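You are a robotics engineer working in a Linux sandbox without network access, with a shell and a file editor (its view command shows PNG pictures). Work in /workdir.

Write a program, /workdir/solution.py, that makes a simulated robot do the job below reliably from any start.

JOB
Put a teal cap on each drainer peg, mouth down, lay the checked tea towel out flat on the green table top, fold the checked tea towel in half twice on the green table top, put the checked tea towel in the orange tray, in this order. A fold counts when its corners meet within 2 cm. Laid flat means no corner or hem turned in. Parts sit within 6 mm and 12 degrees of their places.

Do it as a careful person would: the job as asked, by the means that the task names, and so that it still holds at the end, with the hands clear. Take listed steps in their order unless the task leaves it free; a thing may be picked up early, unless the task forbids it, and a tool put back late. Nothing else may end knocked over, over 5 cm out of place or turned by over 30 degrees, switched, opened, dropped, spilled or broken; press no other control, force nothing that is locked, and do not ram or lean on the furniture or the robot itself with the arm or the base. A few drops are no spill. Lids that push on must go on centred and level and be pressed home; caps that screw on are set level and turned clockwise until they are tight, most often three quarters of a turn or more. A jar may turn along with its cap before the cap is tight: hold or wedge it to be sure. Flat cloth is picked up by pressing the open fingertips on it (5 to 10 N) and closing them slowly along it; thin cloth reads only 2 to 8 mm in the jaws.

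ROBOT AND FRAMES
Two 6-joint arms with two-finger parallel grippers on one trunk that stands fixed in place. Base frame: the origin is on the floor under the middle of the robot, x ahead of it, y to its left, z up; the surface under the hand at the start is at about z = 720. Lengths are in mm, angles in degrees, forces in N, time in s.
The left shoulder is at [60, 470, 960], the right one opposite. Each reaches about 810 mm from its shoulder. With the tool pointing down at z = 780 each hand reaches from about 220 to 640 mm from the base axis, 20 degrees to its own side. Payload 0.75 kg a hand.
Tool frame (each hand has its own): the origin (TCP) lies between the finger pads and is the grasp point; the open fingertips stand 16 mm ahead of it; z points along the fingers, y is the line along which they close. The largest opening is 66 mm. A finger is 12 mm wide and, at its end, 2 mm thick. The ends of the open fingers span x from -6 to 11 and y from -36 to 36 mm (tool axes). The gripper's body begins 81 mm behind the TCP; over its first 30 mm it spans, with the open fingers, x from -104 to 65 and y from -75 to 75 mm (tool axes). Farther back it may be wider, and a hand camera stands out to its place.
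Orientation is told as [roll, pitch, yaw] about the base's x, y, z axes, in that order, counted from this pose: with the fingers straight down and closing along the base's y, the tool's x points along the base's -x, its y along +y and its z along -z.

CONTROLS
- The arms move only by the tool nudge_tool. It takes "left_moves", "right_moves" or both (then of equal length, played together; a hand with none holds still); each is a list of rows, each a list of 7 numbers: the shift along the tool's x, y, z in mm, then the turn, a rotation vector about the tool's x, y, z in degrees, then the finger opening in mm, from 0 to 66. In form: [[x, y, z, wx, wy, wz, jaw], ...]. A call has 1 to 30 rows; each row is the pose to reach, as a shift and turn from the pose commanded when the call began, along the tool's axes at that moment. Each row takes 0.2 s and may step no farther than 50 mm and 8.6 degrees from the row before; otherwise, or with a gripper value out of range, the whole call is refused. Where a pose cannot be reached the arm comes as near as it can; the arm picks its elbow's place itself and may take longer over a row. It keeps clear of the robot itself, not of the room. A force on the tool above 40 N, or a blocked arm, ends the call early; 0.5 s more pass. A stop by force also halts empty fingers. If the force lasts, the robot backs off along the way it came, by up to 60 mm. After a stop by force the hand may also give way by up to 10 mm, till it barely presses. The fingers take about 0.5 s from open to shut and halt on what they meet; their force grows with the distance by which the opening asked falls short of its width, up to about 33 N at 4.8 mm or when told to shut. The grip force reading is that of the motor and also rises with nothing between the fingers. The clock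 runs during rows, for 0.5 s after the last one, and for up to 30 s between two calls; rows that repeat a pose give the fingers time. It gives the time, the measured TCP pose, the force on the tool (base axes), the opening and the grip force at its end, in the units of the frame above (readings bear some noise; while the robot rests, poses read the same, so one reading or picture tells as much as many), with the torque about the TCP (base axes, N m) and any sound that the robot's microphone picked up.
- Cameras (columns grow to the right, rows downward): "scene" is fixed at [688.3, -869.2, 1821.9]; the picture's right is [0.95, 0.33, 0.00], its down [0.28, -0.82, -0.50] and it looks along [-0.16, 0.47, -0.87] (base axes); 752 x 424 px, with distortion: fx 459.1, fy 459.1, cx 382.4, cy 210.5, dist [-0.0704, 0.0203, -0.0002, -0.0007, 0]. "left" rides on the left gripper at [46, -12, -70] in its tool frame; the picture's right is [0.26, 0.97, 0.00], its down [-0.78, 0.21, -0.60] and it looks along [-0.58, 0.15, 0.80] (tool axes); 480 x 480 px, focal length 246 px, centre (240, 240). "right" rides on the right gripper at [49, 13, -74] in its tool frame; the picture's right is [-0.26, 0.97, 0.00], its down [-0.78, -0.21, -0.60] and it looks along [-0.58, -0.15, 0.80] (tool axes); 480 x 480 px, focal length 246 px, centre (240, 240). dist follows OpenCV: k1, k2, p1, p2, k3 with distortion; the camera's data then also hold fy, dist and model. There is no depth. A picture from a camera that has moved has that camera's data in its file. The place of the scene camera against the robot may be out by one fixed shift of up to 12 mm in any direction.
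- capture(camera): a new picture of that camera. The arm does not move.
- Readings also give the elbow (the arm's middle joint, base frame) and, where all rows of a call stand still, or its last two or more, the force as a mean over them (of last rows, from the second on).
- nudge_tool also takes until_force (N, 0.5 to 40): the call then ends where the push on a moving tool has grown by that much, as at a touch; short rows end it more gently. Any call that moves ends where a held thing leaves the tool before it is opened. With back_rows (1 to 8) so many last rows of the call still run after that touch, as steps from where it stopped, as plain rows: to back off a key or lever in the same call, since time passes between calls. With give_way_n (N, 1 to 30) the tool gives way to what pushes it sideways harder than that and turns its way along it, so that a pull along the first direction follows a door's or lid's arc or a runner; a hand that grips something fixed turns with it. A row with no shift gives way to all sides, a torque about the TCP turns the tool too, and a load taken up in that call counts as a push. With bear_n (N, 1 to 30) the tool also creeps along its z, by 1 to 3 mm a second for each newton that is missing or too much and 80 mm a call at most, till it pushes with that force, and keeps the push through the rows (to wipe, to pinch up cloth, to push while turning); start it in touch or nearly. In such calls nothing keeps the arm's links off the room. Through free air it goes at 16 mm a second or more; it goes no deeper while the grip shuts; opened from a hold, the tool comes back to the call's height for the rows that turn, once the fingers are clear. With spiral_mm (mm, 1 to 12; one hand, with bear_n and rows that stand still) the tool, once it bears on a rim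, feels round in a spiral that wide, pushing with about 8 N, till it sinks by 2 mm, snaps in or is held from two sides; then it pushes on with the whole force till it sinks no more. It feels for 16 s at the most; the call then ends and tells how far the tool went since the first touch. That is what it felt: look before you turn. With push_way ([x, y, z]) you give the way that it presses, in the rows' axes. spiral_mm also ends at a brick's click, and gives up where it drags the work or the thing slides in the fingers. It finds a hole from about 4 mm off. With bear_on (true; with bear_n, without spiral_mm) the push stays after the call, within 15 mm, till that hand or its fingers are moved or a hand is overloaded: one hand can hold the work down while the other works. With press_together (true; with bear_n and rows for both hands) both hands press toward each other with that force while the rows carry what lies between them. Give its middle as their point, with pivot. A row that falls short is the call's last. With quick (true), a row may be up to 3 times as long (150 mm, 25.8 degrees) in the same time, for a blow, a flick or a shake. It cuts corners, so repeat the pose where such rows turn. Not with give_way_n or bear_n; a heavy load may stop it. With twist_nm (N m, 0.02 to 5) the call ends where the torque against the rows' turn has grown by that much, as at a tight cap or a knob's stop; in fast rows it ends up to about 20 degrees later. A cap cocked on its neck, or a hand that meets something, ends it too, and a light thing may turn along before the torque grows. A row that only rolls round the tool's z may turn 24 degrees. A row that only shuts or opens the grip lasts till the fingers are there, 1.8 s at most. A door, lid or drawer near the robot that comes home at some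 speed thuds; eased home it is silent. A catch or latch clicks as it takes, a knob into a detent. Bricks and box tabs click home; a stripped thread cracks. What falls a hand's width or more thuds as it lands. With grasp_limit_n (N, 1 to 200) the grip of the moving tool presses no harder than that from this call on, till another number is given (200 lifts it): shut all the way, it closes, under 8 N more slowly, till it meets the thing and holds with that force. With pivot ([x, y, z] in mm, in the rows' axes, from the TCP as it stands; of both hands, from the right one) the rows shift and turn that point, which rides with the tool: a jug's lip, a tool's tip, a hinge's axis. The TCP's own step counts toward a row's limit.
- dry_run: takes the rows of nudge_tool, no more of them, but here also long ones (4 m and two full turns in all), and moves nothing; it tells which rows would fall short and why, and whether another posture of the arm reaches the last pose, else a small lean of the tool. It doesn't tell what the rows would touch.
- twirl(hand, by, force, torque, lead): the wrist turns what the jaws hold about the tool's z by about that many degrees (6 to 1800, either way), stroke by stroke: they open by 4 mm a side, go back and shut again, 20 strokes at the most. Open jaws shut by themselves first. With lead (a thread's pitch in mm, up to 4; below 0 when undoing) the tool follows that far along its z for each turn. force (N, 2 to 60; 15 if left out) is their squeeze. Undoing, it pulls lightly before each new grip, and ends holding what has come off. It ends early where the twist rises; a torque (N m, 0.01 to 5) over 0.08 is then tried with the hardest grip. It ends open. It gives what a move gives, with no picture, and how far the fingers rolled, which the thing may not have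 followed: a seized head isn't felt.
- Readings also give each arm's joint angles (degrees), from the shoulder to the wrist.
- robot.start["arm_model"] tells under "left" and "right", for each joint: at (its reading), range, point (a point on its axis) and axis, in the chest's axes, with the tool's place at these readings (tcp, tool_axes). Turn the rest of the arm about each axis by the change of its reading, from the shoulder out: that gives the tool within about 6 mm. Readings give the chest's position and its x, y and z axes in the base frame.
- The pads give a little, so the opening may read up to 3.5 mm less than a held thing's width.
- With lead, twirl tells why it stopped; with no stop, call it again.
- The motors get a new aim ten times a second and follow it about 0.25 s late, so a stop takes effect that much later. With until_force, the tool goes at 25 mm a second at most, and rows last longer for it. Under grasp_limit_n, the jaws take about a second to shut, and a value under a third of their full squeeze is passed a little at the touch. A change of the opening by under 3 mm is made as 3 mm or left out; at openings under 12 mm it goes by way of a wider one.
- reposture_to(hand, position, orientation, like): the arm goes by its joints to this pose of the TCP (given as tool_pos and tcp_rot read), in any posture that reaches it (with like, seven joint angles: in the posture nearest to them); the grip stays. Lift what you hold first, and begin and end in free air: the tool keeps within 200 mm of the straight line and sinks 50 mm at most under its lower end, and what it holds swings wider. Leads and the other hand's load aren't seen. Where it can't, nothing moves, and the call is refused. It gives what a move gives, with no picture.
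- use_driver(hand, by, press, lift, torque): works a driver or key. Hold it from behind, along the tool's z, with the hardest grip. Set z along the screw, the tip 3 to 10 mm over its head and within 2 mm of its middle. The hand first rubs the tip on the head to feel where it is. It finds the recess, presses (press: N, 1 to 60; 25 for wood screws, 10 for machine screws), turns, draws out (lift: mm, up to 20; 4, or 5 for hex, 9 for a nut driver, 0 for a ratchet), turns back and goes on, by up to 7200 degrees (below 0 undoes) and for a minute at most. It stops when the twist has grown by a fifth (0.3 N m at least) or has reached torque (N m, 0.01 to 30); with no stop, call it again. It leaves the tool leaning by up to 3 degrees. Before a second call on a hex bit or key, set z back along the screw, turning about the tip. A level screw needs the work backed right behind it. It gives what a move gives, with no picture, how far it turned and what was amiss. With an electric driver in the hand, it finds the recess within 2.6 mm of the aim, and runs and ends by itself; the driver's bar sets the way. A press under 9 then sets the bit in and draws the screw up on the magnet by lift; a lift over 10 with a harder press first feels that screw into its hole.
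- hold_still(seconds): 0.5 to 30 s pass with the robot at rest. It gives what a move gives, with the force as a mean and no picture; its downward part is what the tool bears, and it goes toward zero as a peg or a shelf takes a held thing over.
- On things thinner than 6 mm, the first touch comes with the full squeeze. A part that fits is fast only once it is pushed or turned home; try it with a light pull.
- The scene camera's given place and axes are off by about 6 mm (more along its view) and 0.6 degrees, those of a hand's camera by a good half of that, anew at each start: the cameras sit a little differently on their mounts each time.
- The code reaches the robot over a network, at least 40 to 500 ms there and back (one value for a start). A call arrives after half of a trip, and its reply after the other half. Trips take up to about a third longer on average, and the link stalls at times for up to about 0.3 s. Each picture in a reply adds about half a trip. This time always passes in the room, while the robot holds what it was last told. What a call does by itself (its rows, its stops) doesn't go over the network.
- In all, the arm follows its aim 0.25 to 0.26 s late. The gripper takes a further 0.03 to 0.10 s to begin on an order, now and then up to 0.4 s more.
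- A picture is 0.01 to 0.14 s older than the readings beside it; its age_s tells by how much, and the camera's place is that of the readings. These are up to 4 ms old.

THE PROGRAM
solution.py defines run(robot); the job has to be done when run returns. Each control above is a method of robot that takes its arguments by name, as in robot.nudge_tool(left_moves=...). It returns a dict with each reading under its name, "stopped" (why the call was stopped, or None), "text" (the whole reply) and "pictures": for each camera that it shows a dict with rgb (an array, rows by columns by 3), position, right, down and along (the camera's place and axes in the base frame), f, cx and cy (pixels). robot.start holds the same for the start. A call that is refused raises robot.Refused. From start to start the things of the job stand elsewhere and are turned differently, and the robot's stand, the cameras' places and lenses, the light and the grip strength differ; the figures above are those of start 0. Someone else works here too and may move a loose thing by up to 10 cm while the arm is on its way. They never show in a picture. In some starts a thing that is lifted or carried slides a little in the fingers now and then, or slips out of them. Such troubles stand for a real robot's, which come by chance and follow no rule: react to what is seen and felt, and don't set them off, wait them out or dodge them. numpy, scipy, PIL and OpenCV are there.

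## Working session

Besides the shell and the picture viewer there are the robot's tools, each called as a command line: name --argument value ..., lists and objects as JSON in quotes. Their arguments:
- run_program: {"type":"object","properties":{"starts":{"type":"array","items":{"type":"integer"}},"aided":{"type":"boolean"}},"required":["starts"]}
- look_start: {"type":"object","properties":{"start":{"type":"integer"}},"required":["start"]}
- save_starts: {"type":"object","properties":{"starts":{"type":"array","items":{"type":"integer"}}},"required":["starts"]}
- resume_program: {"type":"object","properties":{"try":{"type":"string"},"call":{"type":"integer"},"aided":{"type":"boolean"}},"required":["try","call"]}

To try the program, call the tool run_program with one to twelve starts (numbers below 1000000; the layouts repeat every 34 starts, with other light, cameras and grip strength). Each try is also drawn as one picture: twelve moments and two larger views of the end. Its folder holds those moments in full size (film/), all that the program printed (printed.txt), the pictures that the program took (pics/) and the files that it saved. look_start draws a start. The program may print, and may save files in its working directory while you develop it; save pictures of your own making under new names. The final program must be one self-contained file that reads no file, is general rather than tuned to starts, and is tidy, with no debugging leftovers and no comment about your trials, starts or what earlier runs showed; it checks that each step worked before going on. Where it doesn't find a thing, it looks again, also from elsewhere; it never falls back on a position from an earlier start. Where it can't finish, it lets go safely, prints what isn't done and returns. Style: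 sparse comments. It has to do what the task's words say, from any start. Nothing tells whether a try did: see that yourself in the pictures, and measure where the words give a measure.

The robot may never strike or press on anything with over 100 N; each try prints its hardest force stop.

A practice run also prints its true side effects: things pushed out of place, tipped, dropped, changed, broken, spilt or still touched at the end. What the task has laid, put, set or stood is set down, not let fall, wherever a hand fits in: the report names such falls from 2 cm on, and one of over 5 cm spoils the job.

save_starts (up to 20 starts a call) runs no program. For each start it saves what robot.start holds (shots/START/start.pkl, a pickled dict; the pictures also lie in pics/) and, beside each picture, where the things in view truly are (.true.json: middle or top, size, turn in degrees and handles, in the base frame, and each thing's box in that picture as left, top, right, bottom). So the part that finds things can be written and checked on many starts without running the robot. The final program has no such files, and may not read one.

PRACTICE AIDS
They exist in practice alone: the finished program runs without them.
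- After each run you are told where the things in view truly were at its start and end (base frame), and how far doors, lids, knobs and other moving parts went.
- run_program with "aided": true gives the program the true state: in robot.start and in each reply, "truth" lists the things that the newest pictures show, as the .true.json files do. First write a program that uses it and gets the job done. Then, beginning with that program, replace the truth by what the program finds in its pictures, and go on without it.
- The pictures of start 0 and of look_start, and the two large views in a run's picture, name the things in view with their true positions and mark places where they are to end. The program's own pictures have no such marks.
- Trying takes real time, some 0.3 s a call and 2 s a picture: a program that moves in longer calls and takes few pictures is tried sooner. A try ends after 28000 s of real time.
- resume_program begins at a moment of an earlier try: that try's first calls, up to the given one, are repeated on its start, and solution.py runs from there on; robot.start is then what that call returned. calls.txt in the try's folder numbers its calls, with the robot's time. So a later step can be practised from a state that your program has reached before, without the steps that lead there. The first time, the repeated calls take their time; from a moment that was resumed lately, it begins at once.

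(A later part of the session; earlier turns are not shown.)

```bash
cd /workdir; cat dev/cloth.py
```

```text
# ---------------------------------------------------------------- towel

TOWEL = np.array([463., 316.])
STRIP = TOWEL * [1, .5]
CLOTH_Z = 722.
NEAREST = 278.


class Cloth:
    """The towel's footprint on the table."""

    def __init__(self, views, rig, z=CLOTH_Z, checked=.03):
        self.plan = plan = Plan(rig.outline(), 10, 1.5)
        verdicts = plan.vote(views, lambda v: np.where(v.pale, 1., -1. * (v.green | v.wood | v.orange)), z)
        checks = plan.vote(views, lambda v: v.blue * 2. - 1, z) > 0
        self.known = (verdicts != 0) & (depth_inside(plan.points, rig.outline()) > 0)
        self.known &= depth_inside(plan.points, rectangle(rig.board, BOARD_SIZE)) < -4
        pale = morph(self.known & (verdicts > 0), cv2.MORPH_OPEN, 1)
        patches = [blob for blob in blobs(pale, 200) if checks[blob].mean() >= checked]
        self.mask = np.zeros_like(pale)
        if patches:
            gaps = distance_transform_edt(~patches[0]) * plan.step
            self.mask = binary_fill_holes(np.any([blob for blob in patches if gaps[blob].min() < 90], 0))
        self.bare = self.known & (verdicts < 0) & ~self.mask
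        self.points = plan.points[self.mask]
        self.area = len(self.points) * plan.step ** 2

    def fit(self, size):
        return self.plan.fit(self.mask * 1. - self.bare, size)

    def change(self, earlier):
        lost = self.bare & morph(earlier.mask, cv2.MORPH_ERODE, 5)
        return lost.sum() * self.plan.step ** 2

    def corners(self, angle):
        """The outermost points along the diagonals, in the order of rectangle(); NaN where one is not in plain view."""
        found = []
        for diagonal in rectangle(np.array([0, 0, angle]), (2, 2)):
            reach = self.points @ unit(diagonal)
            corner = self.points[reach > reach.max() - 1.5].mean(0)
            around = norm(self.plan.points - corner) < 9
            found.append(corner if self.known[around].mean() > .85 else [np.nan] * 2)
        return np.array(found)

    def corner_near(self, guess, diagonal, within):
        """The outermost point along the diagonal, if it is in plain view and that near the guess."""
        points = self.points[norm(self.points - guess) < 70]
        if len(points):
            reach = points @ unit(diagonal)
            corner = points[reach > reach.max() - 1.5].mean(0)
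            if norm(corner - guess) < within and self.known[norm(self.plan.points - corner) < 5].mean() > .9:
                return corner
        return None

    def edge(self, start, way):
        line = start + np.arange(0, 80, .5)[:, None] * way
        return line[np.argmax(self.plan.at(self.mask * 1., line) < .5)]


class Spatula:
    """A hand held aslant, one finger above the other, so that the lower one can get under cloth."""
    BODY = np.array(list(itertools.product((-104, 65), (-75, 75), (-81, -111)))) - TIP

    def __init__(self, hands, side):
        self.hands, self.side, self.arm = hands, side, hands[side]
        self.sign = 1 if side == 'right' else -1
        self.floor = TABLE_Z

    def way(self, spot, wish, margin=10):
        """The direction nearest to the wish in which the wrist lets the fingers point."""
        outward = bearing(spot - self.arm.shoulder[:2])
        return heading(self.sign * max(self.sign * bearing(wish), self.sign * outward + margin))

    def at(self, spot, height, way, slope, flip=0., opening=0.):
        """The pose with the lower fingertip at that height; flip rolls the camera from the near side over the top."""
        for slope in np.arange(slope, 90, .5):
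            T = pose(UP, bearing(way) - 90 * self.sign, 0, self.sign * (90 - slope))
            T = T @ nudged([0, 0, 0, 0, 0, self.sign * flip])
            T[:3, 3] = at_height(spot, self.floor + height) + (opening / 2 * np.sign(T[2, 1]) + 3 * T[2, 1]) * T[:3, 1]
            if apply(T, self.BODY)[:, 2].min() > self.floor + 8:
                break
        return self.arm.eased(T, UP)

    def feel_table(self, spot, *stance):
        self.hands.follow({self.side: [self.at(spot, h, *stance) for h in (30, 9)]}, 15, settle=2)
        self.hands.press({self.side: self.at(spot, -2, *stance)}, 2)
        self.floor += self.arm.tip()[2, 3] - self.at(spot, 0, *stance)[2, 3]

    def clamp(self, spot, low, high, way, slope):
        """Brings the upper finger down on the lower one, which rises from low to high meanwhile."""
        jaws = np.linspace(self.arm.jaw, 0, 7)[1:]
        path = [self.at(spot, h, way, slope, 0, w) for h, w in zip(np.linspace(low, high, 7)[1:], jaws)]
        self.hands.drag({self.side: path}, {self.side: 0}, {self.side: jaws})
        self.hands.set_jaws({self.side: 0}, free=False, grasp_limit_n=200)
        self.arm.jaw = 0
        return self.arm.width > 1

    def scoop(self, spot, way, depth, height, slope, opening):
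        """Skims the table to get under a crease, raises it till the layers hang along the fingers, and shuts."""
        self.hands.move(self.side, self.at(spot - 40 * way, 60, way, 45, 0, opening), jaw=opening)
        self.feel_table(spot - 11 * way, way, 36, 0, opening)
        skim = [(d, V['skim'] + max(d, 0) ** 2 / depth ** 2 * 2.5, 36) for d in np.linspace(-8, depth, 8)]
        rise = np.linspace(skim[-1], (depth + height / 4, height, slope), 5)[1:]
        for part in (skim, rise):
            path = [self.at(spot + d * way, h, way, s, 0, opening) for d, h, s in part]
            self.hands.drag({self.side: path}, {self.side: 0})
            peek('scoop', self, path[-1])
        return self.clamp(spot + rise[-1, 0] * way, height, height + 2, way, slope)


class Towel:
    def __init__(self, hands, rig):
        self.hands, self.rig = hands, rig
        self.near = rig.outline()[:, 0].min()
        self.beside = rectangle(rig.board, BOARD_SIZE)[:, 1].max()
        self.middle = None
        self.left, self.right = (Spatula(hands, side) for side in SIDES)

    def glance(self, z=CLOTH_Z):
        return Cloth([self.rig.look(name) for name in ('scene', *SIDES)], self.rig, z)

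    def inspect(self, enough=lambda cloth: True):
        """Looks at the towel with both hands, from more places until the footprint is good enough."""
        views = []
        if self.middle is None:
            cloth = Cloth([self.rig.look('scene')], self.rig)
            self.middle = cloth.points.mean(0) if cloth.area else self.rig.table[:2] + [-100, 350]
        for back, apart, z, yaw in ((60, 140, 900, 0), (0, 210, 930, 40), (110, 170, 1000, -30)):
            x, y = np.clip(self.middle[0] - back, 320, 480), np.clip(self.middle[1], -40, 400)
            spots = {'left': [x, y + apart, z], 'right': [x, min(y - apart, -60), z]}
            self.hands.follow({s: [self.hands[s].eased(pose(spots[s], yaw * k, -10))] for s, k in zip(SIDES, (-1, 1))},
                              40, {s: 66 for s in SIDES})
            views += [self.rig.look(name) for name in ('scene', *SIDES)]
            cloth = Cloth(views, self.rig)
            if cloth.area > 5000:
                self.middle = cloth.points.mean(0)
                if enough(cloth):
                    return cloth
        if cloth.area < 5000:
            raise Trouble('the towel is not in sight')
        return cloth

    def approach(self, cloth, goals, opening):
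        """Brings the hands just over their goals; backs off if the towel no longer lies as it did."""
        self.hands.follow({s: [shifted(T, 80 * UP), shifted(T, 28 * UP)] for s, T in goals.items()},
                          jaws={s: opening for s in goals})
        if self.glance().change(cloth) < 1200:
            self.hands.follow({s: [shifted(T, 10 * UP)] for s, T in goals.items()}, 8, settle=1.5 if opening else 4)
            return True
        self.hands.rise(goals, 70)
        return False

    def glide(self, cloth, paths):
        """Slides the towel under the closed fingertips."""
        starts = {s: path[0] for s, path in paths.items()}
        if self.approach(cloth, starts, 0):
            self.hands.press(starts, 4)
            self.hands.drag(paths, dict.fromkeys(paths, 4))
            self.hands.rise(paths, 70)

    def swivel(self, cloth, place, goal, spot, early=0.):
        """Turns and shifts the towel to the goal with two fingertips that draw it taut between them."""
        t = np.linspace(0, 1, 30)[:, None]
        angles = place[2] + t[:, 0] * (goal[2] - place[2])
        u, centres = heading(angles).T, place[:2] + t * (1 + early * (1 - t)) * (goal[:2] - place[:2])
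        paths = {}
        for side, k in zip(SIDES, (1, -1)):
            spots = itertools.product(np.arange(spot[0], 20, -5), spot[1] * np.array([1, 1.12, 1.25, .8]))
            tracks = [centres + k * (1 + .02 * t) * (a * u + b * across(u))
                      for a, b in sorted(spots, key=lambda other: norm(np.subtract(other, spot)))]
            tracks = [p for p in tracks if p[:, 0].min() > NEAREST and norm(p - self.hands[side].shoulder[:2]).max() < 692]
            if not tracks:
                raise Trouble('the towel is out of reach')
            paths[side] = [self.hands[side].eased(pose(at_height(p, CLOTH_Z), angle - angles.mean()))
                           for p, angle in zip(tracks[0], angles)]
        self.glide(cloth, paths)
        self.middle = goal[:2]

    def smooth(self, cloth, corners, i, slack):
        """Draws the side from corner i to the next one out to its length."""
        way = unit(corners[(i + 1) % 4] - corners[i])
        ends = [(corners[i], -way), (corners[(i + 1) % 4], way)]
        if i % 2:
            jobs = dict(zip(SIDES, sorted(ends, key=lambda end: -end[0][1])))
        else:
            jobs = {'left' if i else 'right': max(ends, key=lambda end: end[0][0])}
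        paths = {}
        for side, (corner, outward) in jobs.items():
            spots = corner + 25 * across(way) + np.linspace(-30, slack / len(jobs) - 24, 8)[:, None] * outward
            paths[side] = [self.hands[side].eased(pose(at_height(p, CLOTH_Z))) for p in spots]
        self.glide(cloth, paths)

    def lay_flat(self):
        goal = np.array([450., self.beside + 325, 90])
        for _ in range(8):
            cloth = self.inspect()
            place = cloth.fit(TOWEL)
            place[2] = wrap(place[2] - 50, 180) + 50
            if place[2] < 15 and (place[:2] - 135 * heading(place[2]) - 100 * heading(place[2] + 90))[0] < NEAREST:
                self.swivel(cloth, place, goal + [15, 25, place[2] - 50], (170, 115), .5)
                continue
            if abs(place[2] - 90) > 15 or norm(place[:2] - goal[:2]) > 40 or rectangle(place, TOWEL)[2, 0] < NEAREST:
                self.swivel(cloth, place, goal, (170, 100 if place[2] < 90 else -100), .8)
                continue
            cloth, corners = self.outline(TOWEL, cloth)
            slack = np.tile(TOWEL[::-1], 2) - norm(np.roll(corners, -1, 0) - corners)
            if slack.max() < 20:
                return
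            self.smooth(cloth, corners, slack.argmax(), slack.max())
        raise Trouble('the towel does not come to lie flat')

    def grip(self, side, spot, yaw, lean=0., z=CLOTH_Z):
        T = pose(at_height(spot, z), yaw, lean)
        return self.hands[side].eased(T, T[:3, 1])

    def pinch(self, grips, force):
        for _ in range(3):
            self.hands.press(grips, force)
            rows = int(max(self.hands[s].width for s in grips) / 5) + 1
            if not self.hands.set_jaws({s: 0 for s in grips}, rows, free=False, grasp_limit_n=200)['stopped']:
                break
            for side in grips:
                self.hands[side].jaw = min(self.hands[side].width, 66)
        for side in grips:
            self.hands[side].jaw = 0
        return self.holding(grips)

    def holding(self, sides):
        return all(self.hands[s].width > 1 for s in sides)

    def unpinch(self, grips, opening):
        """Spreads the gathered cloth again and lifts the hands off it."""
        self.hands.press(grips, 4)
        self.hands.set_jaws({s: opening for s in grips}, 8, free=False)
        self.hands.rise(grips, 70)

    def lift(self, grips, height):
        self.hands.follow({s: [self.hands[s].eased(shifted(T, h * UP)) for h in np.linspace(40, height, 4)]
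                           for s, T in grips.items()}, 15)

    def drape(self, holds, end, way, slope, opening, floor=TABLE_Z):
        """Lowers the hanging cloth while moving along the way, so that it trails and lies down with its fold at the end."""
        def at(side, back, height, tilt):
            offset, yaw, lean = holds[side]
            R = turn(at_height(across(way), 0) * tilt) @ pose([0, 0, 0], yaw, lean)[:3, :3]
            return self.hands[side].eased(frame(at_height(end + offset - back * way, floor + height), R))

        tilt = slope[-1][2]
        self.hands.follow({s: [at(s, *slope[0])] for s in holds}, 20)
        self.hands.follow({s: [at(s, *spot) for spot in slope[1:]] for s in holds}, 15)
        jaws = [*np.linspace(0, opening, 9)[1:], opening]
        paths = {s: [at(s, -w / 2, 14 + w / 2 * np.sin(np.radians(tilt)), tilt) for w in jaws] for s in holds}
        self.hands.send({s: self.hands[s].aims(self.hands[s].joint_path(p)) for s, p in paths.items()},
                        {s: jaws for s in holds})
        self.hands.follow({s: [at(s, -opening / 2 - 10, 80, tilt / 2)] for s in holds}, 15)
        self.middle = end - way * slope[0][0] * .4

    def outline(self, size, cloth=None):
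        """The footprint and its corners: near right, far right, far left, near left."""
        def plain(cloth):
            return np.isfinite(cloth.corners(wrap(cloth.fit(size)[2], 90))).all()

        if cloth is None or not plain(cloth):
            cloth = self.inspect(plain)
        place = cloth.fit(size)
        angle = wrap(place[2], 90)
        fitted = rectangle([*place[:2], angle], size if abs(place[2]) < 45 else size[::-1])
        corners = cloth.corners(angle)
        return cloth, np.where(np.isfinite(corners), corners, fitted)

    def fold_lengthwise(self):
        """Pinches both ends of the long middle line, lifts, and lays the two hanging halves down together."""
        for _ in range(4):
            cloth, corners = self.outline(TOWEL)
            v = unit((corners[2:] - corners[:2]).mean(0))
            centre = corners.mean(0)
            half = (corners[2:] - corners[:2]).mean(0) @ v / 2 - 22
            grips = {s: self.grip(s, centre + k * half * v, bearing(v) - 90 - 90 * k) for s, k in zip(SIDES, (1, -1))}
            if not self.approach(cloth, grips, 44):
                continue
            if not self.pinch(grips, 7):
                self.unpinch(grips, 44)
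                continue
            self.lift(grips, 190)
            holds = {s: (np.array([0, k * (half + 3)]), -90 * k, 0) for s, k in zip(SIDES, (1, -1))}
            self.drape(holds, np.array([328., self.beside + 325]), heading(180),
                       [(275, 185, 0), (260, 162, 0), (150, 115, 5), (85, 80, 15), (20, 35, 25), (0, 14, 25)], 44)
            return
        raise Trouble('the towel cannot be pinched')
```

```bash
cd /workdir; cat dev/fold.py; cat dev/main.py; cat dev/x11.py; cat dev/traces.py; cat b.sh build.sh show2.sh; cat dev/variants.txt
```

```text
    def close_up(self, sides, z):
        return Cloth([self.rig.look(side) for side in sides], self.rig, z, 0)

    def lay_out_strip(self):
        """Turns the strip so that both hands can point at its near end from the sides; gives its corners."""
        goal = np.array([527., 22., V['theta']])
        for _ in range(6):
            cloth = self.inspect()
            place = cloth.fit(STRIP)
            place[2] = wrap(place[2] + 60, 180) - 60
            if (np.abs(place - goal) < [20, 25, 7]).all():
                return self.outline(STRIP, cloth)[1]
            if abs(place[2]) > 45:
                self.swivel(cloth, np.r_[place[:2], place[2] % 180], goal + [-5, 0, 180], (130, -40), .3)
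            else:
                self.swivel(cloth, place, goal, (130, 40))
        raise Trouble('the folded towel does not slide into place')

    def lead(self, legs):
        """Runs both hands through legs of poses, taking out after each leg what the left one has strayed."""
        stray = np.zeros(3)
        for left, right in legs:
            self.hands.drag({'left': [shifted(T, -stray) for T in left], 'right': right}, dict.fromkeys(SIDES, 0))
            stray += .6 * (self.hands['left'].tip()[:3, 3] - left[-1][:3, 3])
            peek('lead', self.left, left[-1])

    def trace_hem(self, bend, corner, spot, u):
        """The right hand raises the crease; the left one's lower finger enters under the end and runs along it to the spot."""
        left, right, n = self.left, self.right, across(u)
        crease = right.arm.tip()[:2, 3]

        def tent(t):
            return right.at(crease + V['give'] * t * n, 17 + (V['h'] - 19) * t, right.way(crease, n, 12 + 6 * t), 36 - 21 * t, V['roll'] * t)

        def on_end(c, a):
            return bend + c * unit(corner - bend) + a * u

        def stance(p, askew):
            way = heading(bearing(-n) + askew * wrap(bearing(left.way(p, u)) - bearing(-n)))
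            return way, 37, V['tilt'] * askew, 66

        c, d = V['c'], V['d']
        outside = on_end(c + 12, -22)
        self.hands.follow({'right': [tent(0), tent(1)]}, 10)
        self.hands.move('left', left.at(outside + 30 * n, 90, left.way(outside, u, 25), 50, 0, 66), jaw=66)
        left.feel_table(outside, *stance(outside, 1))
        self.hands.move('left', left.at(outside, 8, *stance(outside, 1)), 4)
        peek('raised', left)
        stops = np.array([[*outside, 8, 1, 1], [*on_end(c + 6, -8), 2.5, 1, 1], [*on_end(c, V['d0']), 2.5, 1, 1],
                          [*on_end(c + 30, d), 3, 1, 1], [*on_end(norm(corner - bend) - 45, d + 3), 4, .6, 1],
                          [*spot - 6 * n - 3 * u, 4, .1, .7], [*spot, 3, 0, 0]])
        legs = [np.linspace(a, b, 9 - 3 * (b[4] > 0))[1:] for a, b in zip(stops, stops[1:])]
        self.lead([([left.at(s[:2], s[2], *stance(s[:2], s[4])) for s in leg], [tent(s[3]) for s in leg]) for leg in legs])
        return left.clamp(spot, 3, 9, -n, 37)

    def carry(self, holds, u, stops, step):
        """Moves both hands, pointing at each other, through stops: (along, height, slope, flip)."""
        self.hands.follow({hand.side: [hand.at(p + a * u, h, hand.way(p + a * u, hand.sign * across(u), 18), slope,
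                                               min(flip, 174 - 4 * hand.sign)) for a, h, slope, flip in stops]
                           for hand, p in zip((self.left, self.right), holds)}, step)

    def release(self, holds, u):
        """Lowers the held end, opens a little and draws the fingers out sideways."""
        def at(hand, p, opening, out=0, up=0):
            way = hand.sign * across(u)
            flip = 174 - 4 * hand.sign if hand.arm.tip()[:2, 0] @ u > 0 else 0
            return hand.at(p - out * way, 15 + 5 * hand.sign + up + opening / 3, hand.way(p, way, 18), 40 - 2 * hand.sign, flip, opening)

        pairs = list(zip((self.left, self.right), holds))
        self.hands.follow({hand.side: [at(hand, p, 0)] for hand, p in pairs}, 8)
        self.hands.settle(['left'], 1.2)
        peek('down', self.left)
        jaws = [5, 10, 15]
        self.hands.drag({hand.side: [at(hand, p, w) for w in jaws] for hand, p in pairs}, dict.fromkeys(SIDES, 0),
                        dict.fromkeys(SIDES, jaws))
        self.hands.follow({hand.side: [at(hand, p, 15, 25, 4), at(hand, p, 15, 50, 60)] for hand, p in pairs}, 10)
        peek('laid', self.left)

    def withdraw(self, centre, stances):
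        self.hands.follow({hand.side: [hand.at(centre - [40, 170 * hand.sign], 180, heading(90 * hand.sign), slope, flip)
                                       for slope, flip in stances] for hand in (self.left, self.right)})

    def take_end(self):
        """Takes the strip's near end by its crease and by its open corners; gives the holds, these two spots and the strip's way."""
        for _ in range(4):
            corners = self.lay_out_strip()
            u = unit(corners[1] - corners[0] + corners[2] - corners[3])
            n = across(u)
            self.hands.follow({hand.side: [hand.at(p + 55 * (u - hand.sign * n), 130, heading(90 * hand.sign), 65)]
                               for hand, p in ((self.left, corners[3]), (self.right, corners[0]))}, jaws=dict.fromkeys(SIDES, 66))
            hems, tube = self.close_up(['left'], 724), self.close_up(['right'], 727)
            corner, bend = hems.corner_near(corners[3], n - u, 25), tube.corner_near(corners[0], -n - u, 25)
            peek('found', self, corner, bend, u)
            if corner is None or bend is None:
                continue
            crease = tube.edge(bend + V['gc'] * u + 40 * n, -n)
            if not self.right.scoop(crease, self.right.way(crease, n, 12), V['scoop'], V['rise'], 34, 44):
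                self.hands.set_jaws({'right': 30}, 2)
                self.hands.move('right', self.right.at(crease - 40 * n, 80, heading(90), 60), 15)
                continue
            peek('crease', self.right)
            gripped = self.trace_hem(bend, corner, hems.edge(corner + 28 * u - 40 * n, n) - 23 * n, u)
            peek('clamped', self.left)
            holds = np.array([self.hands[s].tip()[:2, 3] for s in SIDES]) + [0 * n, 6 * n]
            self.carry(holds, u, [(0, 48, 38, 0)], 12)
            if gripped and self.both_layers(corner, u):
                return holds, corner, bend, u
            self.release(holds, u)
        raise Trouble('the end of the folded towel cannot be taken')

    def both_layers(self, corner, u):
        view = self.rig.look('left')
        return peek('lifted', self.left, view, corner, u)

    def fold_across(self):
        """Carries the near end up, which draws the far end in, then over and down onto the far end."""
        holds, corner, bend, u = self.take_end()
        n = across(u)
        back = (288 - holds[:, 0].min()) / u[0]
        self.carry(holds, u, [(max(back, 0) + 8, 130, 22, 45), (back, 285, 15, 85)], 20)
        self.carry(holds, u, [(back + 9, 202, 15, 100), (back + 97, 170, 25, 120), (back + 146, 122, 30, 138)], 20)
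        far = corner + (back + 268) * u
        seen = self.close_up(SIDES, 724)
        found = seen.corner_near(far, u + n, 45)
        end = None if found is None else seen.corner_near(found - 152 * n - 8 * u, u - n, 20)
        peek('high', self, far, found, end)
        far = far if found is None else found
        a, b = unit(bend - corner), unit(-152 * n - 8 * u if end is None else end - far)
        mirror = np.outer(b, a) - np.outer(across(b), across(a))
        holds, u = far + (holds - corner) @ mirror.T, -mirror @ u
        self.carry(holds, u, [(-12, 70, 35, 178), (0, 30, 40, 178)], 12)
        found = self.close_up(['left'], 722.5).corner_near(far, u + across(u), 25)
        peek('low', self, far, found, u)
        holds = holds + (0 if found is None else found - far) - [0 * u, 3 * across(u)]
        held = self.holding(SIDES)
        self.release(holds, u)
        self.withdraw(holds.mean(0), ((40, 150), (60, 100), (70, 50), (70, 0)))
        self.middle = holds.mean(0) - 60 * u
        if not held:
            raise Trouble('the towel slipped out of the fingers')

    def take_packet(self):
        """Turns the folded towel's crease toward the tray and takes it there with the right hand."""
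        goal = np.array([518., self.rig.tray[1] + 415 if V['follow'] else 65., V['angle']])
        for _ in range(6):
            cloth = self.inspect()
            place = cloth.fit(TOWEL / 2)
            place[2] = wrap(place[2] - 45, 180) + 45
            if (np.abs(place - goal) > [30, 30, 13]).any():
                self.swivel(cloth, place, goal, (75, 40))
                continue
            v = heading(place[2])
            spot = place[:2] - TOWEL[0] / 4 * v
            self.hands.park('left')
            self.hands.move('right', self.right.at(spot - 50 * v + 20 * across(v), 110, v, 60), jaw=66)
            crease = self.close_up(['right'], 732).edge(spot + 40 * v, -v)
            peek('packet', self, crease - spot, v)
            if norm(crease - spot) < 20 and self.right.scoop(crease, v, V['deep'], V['lift'], V['flat'], 56):
                return v
            self.hands.set_jaws({'right': 30}, 2)
            self.hands.move('right', self.right.at(spot - 50 * v, 110, v, 60), 15)
        raise Trouble('the folded towel cannot be taken')

    def put_in_tray(self):
        """Draws the folded towel by its crease over the rim and along the tray."""
        v, right = self.take_packet(), self.right
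        peek('taken', right)
        start, centre, y = right.arm.tip()[:2, 3], self.rig.tray[:2], heading(self.rig.tray[2] % 180)
        aside = (centre - start - 200 * v) @ across(y) * across(y)
        self.hands.follow({'right': [right.at(start - 12 * v, 48, v, 40), right.at(centre + 170 * y + aside / 4, V['rim'], y, 50),
                                     right.at(centre + 60 * y + aside / 8, V['rim'], y, 52)]}, 15)
        peek('rim', right)
        self.hands.follow({'right': [right.at(centre + a * y, h, y, slope)
                                     for a, h, slope in ((-30, min(V['rim'], 80), 52), (-80, 40, 55), (-112, 20, 58))]}, 12)
        peek('in', right)
        self.hands.set_jaws({'right': 14}, 2)
        self.hands.follow({'right': [right.at(centre - 135 * y, 52, y, 58), right.at(centre - 150 * y, 130, y, 70)]}, 12)
        self.hands.move('right', pose([*centre - [120, 0], 930], 0, -5), 40, 66)
        peek('end', right)


# ---------------------------------------------------------------- the job

def steps(hands, rig):
    towel = Towel(hands, rig)
    return [('put the caps on the pegs', Caps(hands, rig).run),
            ('lay the towel flat', towel.lay_flat),
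            ('fold the towel once', towel.fold_lengthwise),
            ('fold the towel again', towel.fold_across),
            ('put the towel in the tray', towel.put_in_tray)]


def run(robot):
    hands = Hands(robot)
    rig = Rig(robot, hands)
    rig.survey()
    for name, step in steps(hands, rig):
        step()
    hands.park(*SIDES)

VARIANTS = eval(open('/workdir/dev/variants.txt').read())
V = dict(theta=-18, gc=30, skim=0, scoop=10, rise=13, h=55, give=12, roll=0, c=48, d=22, d0=13, tilt=20, follow=0, angle=75, deep=15, lift=26, flat=28, rim=110); V.update(VARIANTS.get(START, {}))
SHOTS = []; S = {}
def shot(cam, at=None, r=80, v=None):
    v = v or S['rig'].look(cam); im = v.rgb
    if at is not None:
        u, w = np.clip(v.project(np.array(at, float)).astype(int), 0, im.shape[1::-1]); im = cv2.copyMakeBorder(im, 200, 200, 200, 200, 0)[w + 200 - r:w + 200 + r, u + 200 - r:u + 200 + r]
    SHOTS.append(cv2.resize(np.clip(im * (85 / v.felt_bright), 0, 255).astype(np.uint8), (240, 240), interpolation=cv2.INTER_CUBIC if at is not None else cv2.INTER_AREA))
    save('strip', np.hstack(SHOTS))
def tc():
    t = SPY[0].towel()
    return np.array(t['own_corners']) + [*S['rig'].board[:2] - SPY[0].board, -720] if t else np.zeros((4, 3))
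def rel(P, o, u): return None if P is None else ri((np.array(P)[..., :2] - o[:2]) @ np.array([u, across(u)]).T)
def near(): C = tc()[S['i'][:2]]; return [a + [round(z)] for a, z in zip(rel(C, S['o'], S['u']), C[:, 2])]
def stack(u): C = tc()[S['i']]; return [a + [round(z)] for a, z in zip(rel(C, C[3], u), C[:, 2])][:3]
def peek(tag, who, *a):
    if tag == 'found':
        S['rig'] = who.rig; C = tc(); S['u'] = a[2]; S['i'] = np.argsort(C[:, :2] @ a[2]); S['o'] = C[S['i'][0]]; S['stage'] = 1
        log('FOUND', VARIANTS.get(START), 'theta', ri(bearing(a[2])), 'corner', rel(a[0], S['o'], a[2]), 'bend', rel(a[1], S['o'], a[2]), near())
    elif tag == 'scoop':
        T = who.arm.tip(); shot(who.side, apply(T, [0, who.arm.width / 2 * -np.sign(T[2, 1]), 0]), 90)
        log('  scoop floor', round(who.floor - 720, 1), 'miss', fmt(T[:3, 3] - a[0][:3, 3]), 'F', ri(who.arm.force), near() if S['stage'] == 1 else stack(S['u']))
    elif tag == 'lead':
        S.setdefault('L', []).append(ri(who.arm.tip()[:3, 3] - a[0][:3, 3]))
        if len(S['L']) in (2, 3, 4, 6): shot('left', who.arm.tip()[:3, 3], 170)
        if len(S['L']) == 6: log('  lead', S.pop('L')[:3], near())
    elif tag in ('crease', 'raised', 'clamped'):
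        shot(who.side, who.arm.tip()[:3, 3], 170); log(' ', tag, near(), who.arm.width)
    elif tag == 'lifted':
        shot('left', v=a[0]); log(' ', tag, near(), SPY[0].n); return min(c[2] for c in near()) > 20
    elif tag == 'high':
        true = tc()[S['i'][3]]; log('  high guess', rel(a[0], true, S['u']), 'found', rel(a[1], true, S['u']), 'end', rel(a[2], true, S['u']))
    elif tag == 'low':
        true = tc()[S['i'][3]]; S['u'] = a[2]; log('  low was', rel(a[0], true, S['u']), 'found', rel(a[1], true, S['u']))
    elif tag in ('down', 'laid'):
        shot('left'); log(' ', tag, stack(S['u']))
    elif tag == 'packet':
        S['stage'] = 2; S['u'] = a[1]; log('PACKET', ri(a[0]), ri(bearing(a[1])), stack(a[1]))
    else:
        shot('right'); S['u'] = heading(90) if tag != 'taken' else S['u']; log(' ', tag, stack(S['u']), who.arm.width, ri(tc()[:, :2].mean(0) - S['rig'].tray[:2]))
trace(Rig, 'locate_tray', lambda s, a, r: fmt(s.tray - s.table))
trace(Caps, 'take_stock', lambda s, a, r: (r[0], len(r[1]), truth_line('caps')) if len(r[0]) in (0, ) or len(r[0]) != len(r[1]) else None)
trace(Caps, 'pick', lambda s, a, r: None if r else (r, s.arm.width, truth_line('caps')))
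def show_held(s, a, r):
    c = min((t for t in SPY[0].truth or [] if 'bottle' in t['name']), key=lambda t: norm(t['centre'] - s.arm.tip()[:3, 3]), default=None)
    s.heldlog = getattr(s, 'heldlog', []) + [(round(r[0, 3], 1), c and c['tilt'])]
    return None
trace(Caps, 'held', show_held)
def show_put(s, a, r):
    h, s.heldlog = getattr(s, 'heldlog', []), []
    return None if len(h) == 1 and abs(h[0][0]) < 3 and (h[0][1] or 0) < 3 and s.arm.width > 40 else str(h).replace('np.float64', '')
trace(Caps, 'put', show_put)
trace(Towel, 'inspect', snap_cloth)
trace(Cloth, 'change', lambda s, a, r: r if r > 100 else None)
trace(Towel, 'pinch', lambda s, a, r: [(s.hands[k].width, s.hands.pressed[k]) for k, T in a[0].items()])
old_follow = Hands.follow
def new_follow(self, paths, step=30., jaws=None, settle=0.):
    n0 = SPY[0].n; old_follow(self, paths, step, jaws, settle)
    if step <= 8 and list(paths) == ['right'] and norm(self['right'].tip()[:2, 3] - self['right'].goal[:2, 3]) > 3:
        a = self['right']; log('      f', SPY[0].n, 'calls', SPY[0].n - n0, 'z', ri(a.goal[2, 3]), 'miss', fmt(a.tip()[:3, 3] - a.goal[:3, 3]), 'Fz', a.force[2])
Hands.follow = new_follow

FIRST = 1
trace(Towel, 'smooth', lambda s, a, r: (int(a[2]), ri(a[3])))
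old_press = Hands.press
def new_press(self, goals, force):
    r = old_press(self, goals, force); self.pressed = {s: ri(self[s].tip()[:3, 3] - T[:3, 3]) + [round(self[s].force[2])] for s, T in goals.items()}; return r
Hands.press = new_press
LAST = 9
#!/bin/bash
cd /workdir; ./build.sh core.py caps.py cloth.py fold.py main.py dbg.py dbg2.py "$@" && python3 -m pyflakes solution.py 2>/dev/null | grep -v "redefinition\|imported but" | head
#!/bin/bash
cd /workdir/dev; cat "$@" > ../solution.py; python3 -m py_compile ../solution.py; date
#!/bin/bash
# show2.sh RUN pattern : one line a start with the matching log lines
cd /workdir; for d in $(ls -d runs/$1_start* | sort -V); do echo -n "${d##*start}: "; grep -h -- "$2" $d/log.txt | sed "s/\.0\b//g; s/, /,/g; s/  */ /g; s/'//g; s/open [0-9.]* //" | cut -c1-${3:-170} | tr '\n' '|'; echo; done
{1:dict(), 2:dict(skim=-1, lift=18), 3:dict(c=42, gc=24, deep=20), 4:dict(c=42, gc=24, skim=1, lift=34, flat=25), 5:dict(roll=20, follow=1), 6:dict(roll=20, skim=-1, rise=18, angle=68), 7:dict(c=42, tilt=25, roll=20, gc=24, deep=12), 8:dict(c=42, tilt=25, gc=24, rise=8, rim=80), 9:dict(theta=-25, c=46, rim=80, angle=85), 10:dict(theta=-25, c=46, scoop=13, deep=20, lift=34, flat=25), 11:dict(h=65, give=18, c=50, tilt=25, scoop=8), 15:dict(c=44, give=8, d0=10, lift=18, deep=20)}
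```

```bash
cd /workdir; sed -n 360,430p dev/core.py; cat dev/dbg.py dev/dbg2.py; cat dev/flap.py; ls dev/flap2.py
```

```text
def finger_outline(width):
    """Points on the edges of the fingers that the hand's camera sees against the room, and their directions."""
    edges = [([8.3, 3, 16], [17.1, 19, -25], np.linspace(.08, .6, 12)),
             ([-1, 0, 16], [8.3, 0, 16], np.linspace(.2, .8, 6)),
             ([-20.5, 5, -40], [-1, 0, 16], np.linspace(.1, .95, 16))]
    points, ways = [], []
    for sign, (a, b, shares) in itertools.product((-1, 1), edges):
        a, b = finger_points([a, b], sign, width)
        points += [a + t * (b - a) for t in shares]
        ways += [-sign * unit(b - a)] * len(shares)
    return np.array(points), np.array(ways)


FINGER_HULL = [[-2, -1, 17], [9.3, -1, 17], [9.3, 4, 17], [19, 20, -25], [24, 32, -48], [22, 45, -52],
               [-29, 5, -60], [-29, 50, -60], [-25, 0, -75]]


class View:
    """One picture, with its camera's pose and its colours sorted."""

    def __init__(self, name, picture, arm=None):
        self.name, self.arm = name, arm
        self.rgb = picture['rgb']
        axes = np.c_[picture['right'], picture['down'], picture['along']]
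        self.given = frame(picture['position'], Rotation.from_matrix(axes).as_matrix())
        self.T = self.given
        self.given_f = self.f = np.array([picture['f'], picture.get('fy', picture['f'])], float)
        self.centre = np.array([picture['cx'], picture['cy']]) - .5
        self.dist = np.array(picture.get('dist', np.zeros(5)), float)
        self.hidden = np.zeros(self.rgb.shape[:2], bool)
        if arm:
            self.q, self.width = arm.q.copy(), arm.width
        self.smooth = cv2.GaussianBlur(self.rgb.astype(np.float32), (0, 0), 1.)
        self.sort_colours()

    def sort_colours(self):
        r, g, b = np.moveaxis(np.log(self.smooth + 4), -1, 0)
        self.verdant, self.cool = 2 * g - r - b, b - r
        self.bright = self.smooth.max(2)
        felt = (self.verdant > .5) & (np.abs(self.cool - .15) < .4) & (self.bright > 30)
        self.felt_bright = 80.
        if felt.sum() > 4000:
            self.cool = self.cool - np.median(self.cool[felt]) + .17
            self.felt_bright = np.median(self.bright[felt])
        self.green = (self.verdant > .4) & (np.abs(self.cool - .13) < .33) & (self.bright > 15)
        self.teal = (self.verdant > .55) & (self.cool > .5) & (self.bright > 25)
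        self.orange = (self.cool < -1.) & (self.verdant < .5) & (self.bright > 40)
        self.wood = (self.cool < -.3) & (self.cool > -1.05) & (np.abs(self.verdant - .2) < .25) & (self.bright > 40)
        self.pale = (self.cool > -.45) & (np.abs(self.verdant) < .27) & (self.bright > .5 * self.felt_bright)
        self.blue = (self.cool > .22) & (self.verdant < .25) & (self.bright > .6 * self.felt_bright)

    def project(self, points, T=None, f=None):
        T = self.T if T is None else T
        local = (np.asarray(points, float) - T[:3, 3]) @ T[:3, :3]
        flat = local[..., :2] / np.maximum(local[..., 2:], 1.)
        if self.dist.any():
            k1, k2, p1, p2, k3 = self.dist
            x, y = flat[..., 0], flat[..., 1]
            r2 = np.minimum(x * x + y * y, 2.)
            tangential = np.stack([2 * p1 * x * y + p2 * (r2 + 2 * x * x), p1 * (r2 + 2 * y * y) + 2 * p2 * x * y], -1)
            flat = flat * (1 + r2 * (k1 + r2 * (k2 + r2 * k3)))[..., None] + tangential
        return flat * (self.f if f is None else f) + self.centre

    def rays(self, uv):
        flat = (np.asarray(uv, float) - self.centre) / self.f
        if self.dist.any():
            flat = cv2.undistortPoints(flat.reshape(-1, 1, 2), np.eye(3), self.dist).reshape(flat.shape)
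        return at_height(flat, 1.) @ self.T[:3, :3].T

    def ground(self, uv, z=TABLE_Z):
        rays = self.rays(uv)


# ---- development only
import os, pickle, time, sys, traceback
np.set_printoptions(precision=1, suppress=True, linewidth=200)
import re
START = int(re.search(r'start(\d+)', os.getcwd()).group(1)) if 'start' in os.getcwd() else -1
FIRST = 0
def log(*a):
    with open('log.txt', 'a') as f: print(*a, file=f)
def load_rec(p):
    f = open(p, 'rb'); R = []
    while True:
        try: R.append(pickle.load(f))
        except EOFError: return R
class Spy:
    def __init__(s, robot):
        s.r = robot; s.start = robot.start; s.Refused = robot.Refused; s.n = 0; s.t = 0; s.old = []; s.jump = None; s.stage = FIRST
        if type(robot).__name__ == 'Fake':
            s.old = robot.old; s.start = s.old[0][2]
        elif 'arm_model' not in robot.start or robot.start.get('time_s', 0) > 0:
            base, s.stage = [l.split() for l in open('/workdir/dev/resume.txt') if l.split()[0].endswith('start%d' % START)][-1]
            s.old = load_rec('/workdir/runs/%s/rec.pkl' % base)[:20]; s.start = s.old[0][2]; s.jump = robot.start
        s.truth = s.start.get('truth')
        s.board = next((np.array(t['centre'][:2]) for t in s.truth or [] if t['name'] == 'draining board'), None)
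        s.rec = open('rec.pkl', 'wb'); pickle.dump(('start', {}, s.start), s.rec)
    def __getattr__(s, name):
        def call(**kw):
            s.n += 1
            if s.n < len(s.old):
                assert s.old[s.n][0] == name and s.old[s.n][1].get('camera') == kw.get('camera'), ('replay differs', s.n, name, s.old[s.n][0])
                q = s.old[s.n][2]
                if s.n == len(s.old) - 1: log('---- live from call', s.n + 1)
            else:
                q = getattr(s.r, name)(**kw)
            if name == 'capture' and q.get('truth'): s.truth = q['truth']
            s.t = q.get('time_s', s.t)
            if q.get('stopped') or 'short' in q['text'] or 'sound' in q['text']:
                log('   !!', s.n, name, [l[:150] for l in q['text'].split('\n') if not l.startswith(('left_', 'right_', 'chest', 'time_s')) and 'joints allow' not in l])
            pickle.dump((name, kw, q), s.rec); s.rec.flush()
            return q
        return call
    def towel(s):
        return next((t for t in s.truth or [] if 'towel' in t['name']), None)
def save(name, im):
    cv2.imwrite(name + '.jpg', np.ascontiguousarray(im[..., ::-1]), [cv2.IMWRITE_JPEG_QUALITY, 92])
def fmt(a): return np.round(np.array(a, float), 1).tolist()
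class Lab:
    def __init__(s, robot):
        s.robot = Spy(robot); s.hands = Hands(s.robot); s.rig = Rig(s.robot, s.hands)
        T = {t['name']: t for t in s.robot.truth}
        s.rig.survey()
        s.off = np.r_[s.rig.board[:2] - T['draining board']['centre'][:2], 0] + [1, 0, 0]
        s.k = 0
    def corners(s):
        return np.array(s.robot.towel()['own_corners']) + s.off
    def snap(s, cam, tag=''):
        v = s.rig.look(cam); s.k += 1
        im = np.clip(v.rgb * (100 / v.felt_bright), 0, 255).astype(np.uint8)
        save('p%02d_%s' % (s.k, tag), im); return v
    def state(s, side, tag=''):
        a = s.hands[side]; log('   ', tag, side, 'tip', fmt(a.tip()[:3, 3]), 'miss', fmt(a.tip()[:3, 3] - a.goal[:3, 3]), 'F', fmt(a.force), 'w', a.width)
def ortho(views, lo, hi, res=1., z=722.):
    xs, ys = np.arange(hi[0], lo[0], -res), np.arange(hi[1], lo[1], -res)
    P = at_height(np.stack(np.meshgrid(xs, ys, indexing='ij'), -1), z)
    out = np.zeros(P.shape, np.float32); best = np.zeros(P.shape[:2])
    for v in views:
        uv = v.project(P).astype(np.float32)
        d = P - v.T[:3, 3]
        q = v.sees(P) * v.f[0] / norm(d) * np.abs(unit(d)[..., 2]) ** 2
        im = cv2.remap(v.rgb, uv[..., 0], uv[..., 1], cv2.INTER_LINEAR) * (90 / v.felt_bright)
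        out[q > best] = im[q > best]; best = np.maximum(q, best)
    return np.clip(out, 0, 255).astype(np.uint8)
def mark(im, lo, hi, res, pts, col=(255, 0, 0)):
    for p in pts:
        cv2.circle(im, (int((hi[1] - p[1]) / res), int((hi[0] - p[0]) / res)), 3, col, 1)
    return im
def guarded(f):
    def run(robot):
        try: f(robot)
        except Exception: log(' | '.join(l.strip() for l in traceback.format_exc().split('\n') if l.strip() and '^^' not in l and '~~' not in l)[-330:])
    return run

SPY = []; LAST = 9
def ri(a): return np.round(np.array(a, float)).astype(int).tolist() if np.isfinite(np.array(a, float)).all() else str(np.round(a))
def truth_line(kind):
    s = SPY[0]
    if not s.truth: return ''
    if kind == 'caps':
        return [ri(t['centre']) + ([t['tilt']] if t.get('tilt') else []) for t in s.truth if 'bottle' in t['name']]
    t = s.towel()
    if not t: return 'no towel'
    C = np.array(t['own_corners']); d = lambda a, b: int(round(norm(C[a] - C[b])))
    P = [d(0, 3), d(1, 2), d(0, 1), d(3, 2), d(0, 2), d(1, 3)]
    if t['lies_open'] > .8: return 'flat %s top %d %s' % (ri(C.mean(0)[:2]), t['top_z'] - 720, P)
    if P[2] > 300:
        u = unit(C[1] + C[2] - C[0] - C[3])[:2]; M = np.array([u, across(u)])
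        return 'strip %s %d top %d gaps %s %s len %d' % (ri(C.mean(0) - [0, 0, 720]), bearing(u), t['top_z'] - 720, ri(M @ (C[0] - C[3])[:2]), ri(M @ (C[1] - C[2])[:2]), P[2])
    return 'at %s %s open %.2f top %d max %d' % (ri(C.mean(0) - [0, 0, 720]), ri(C - C.mean(0)), t['lies_open'], t['top_z'] - 720, max(P))
def trace(cls, name, show=lambda s, a, r: ''):
    f = getattr(cls, name)
    def g(self, *a, **k):
        r = f(self, *a, **k)
        msg = show(self, a, r)
        if msg is not None: log(SPY[0].n, name, msg)
        return r
    setattr(cls, name, g)
def show_inspect(s, a, r):
    return truth_line('towel')
old_cloth = Cloth.__init__
def new_cloth(self, views, rig, *a, **k):
    old_cloth(self, views, rig, *a, **k); self.views = views
Cloth.__init__ = new_cloth
def snap_cloth(s, a, r):
    lo, hi = np.array([200., -330]), np.array([740., 480])
    if r.points[:, 1].mean() < -250: lo[1], hi[1] = -700, 110
    save('c%03d' % SPY[0].n, ortho(r.views, lo, hi, 1.4))
    return show_inspect(s, a, r)
exec(open('/workdir/dev/traces.py').read())
real_run = run
@guarded
def run(robot):
    SPY.append(Spy(robot)); real_run(SPY[0]); log('END', SPY[0].t, truth_line('towel'))

old_steps = steps
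def steps(hands, rig):
    s = SPY[0]
    if s.jump:
        for a in hands.arms.values():
            a.read(s.jump); a.aim = a.q.copy(); a.jaw = min(a.width, 66); a.goal = a.tip()
    return old_steps(hands, rig)[int(s.stage):LAST]
import sys, re; sys.path.insert(0,'/workdir/dev')
from ld import *
from multiprocessing import Pool
m=module('core.py','cloth.py')
def one(run):
    r,H,rig=rig_of(m,run); L=open('/workdir/runs/%s/log.txt'%run).read()
    board=next(np.array(t['centre'][:2]) for t in r.start['truth'] if t['name']=='draining board'); off=np.r_[rig.board[:2]-board,0]
    n0=int(re.findall(r'lifted .* (\d+)',L)[-1]); out=[]
    V=[(n,v,t) for n,v,t in views_of(m,r,H,rig) if n>=n0-6 and v.name=='left']
    k=[n for n,v,t in V].index(n0)
    for n,v,t in V[k:k+5]:
        C=np.array(next(x for x in t if 'towel' in x['name'])['own_corners'])+off
        T=H['left'].tip(v.q); out.append((n,C,T,v.T,v.rgb,v.pale,v.hidden,v.f,v.centre))
    return out
if __name__=='__main__':
    runs=['%s_start%s'%(sys.argv[1],s) for s in sys.argv[2:]]
    R=dict(zip(runs,Pool(6).map(one,runs))); pickle.dump(R,open('/tmp/flap.pkl','wb'))ls: cannot access 'dev/flap2.py': No such file or directory
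```

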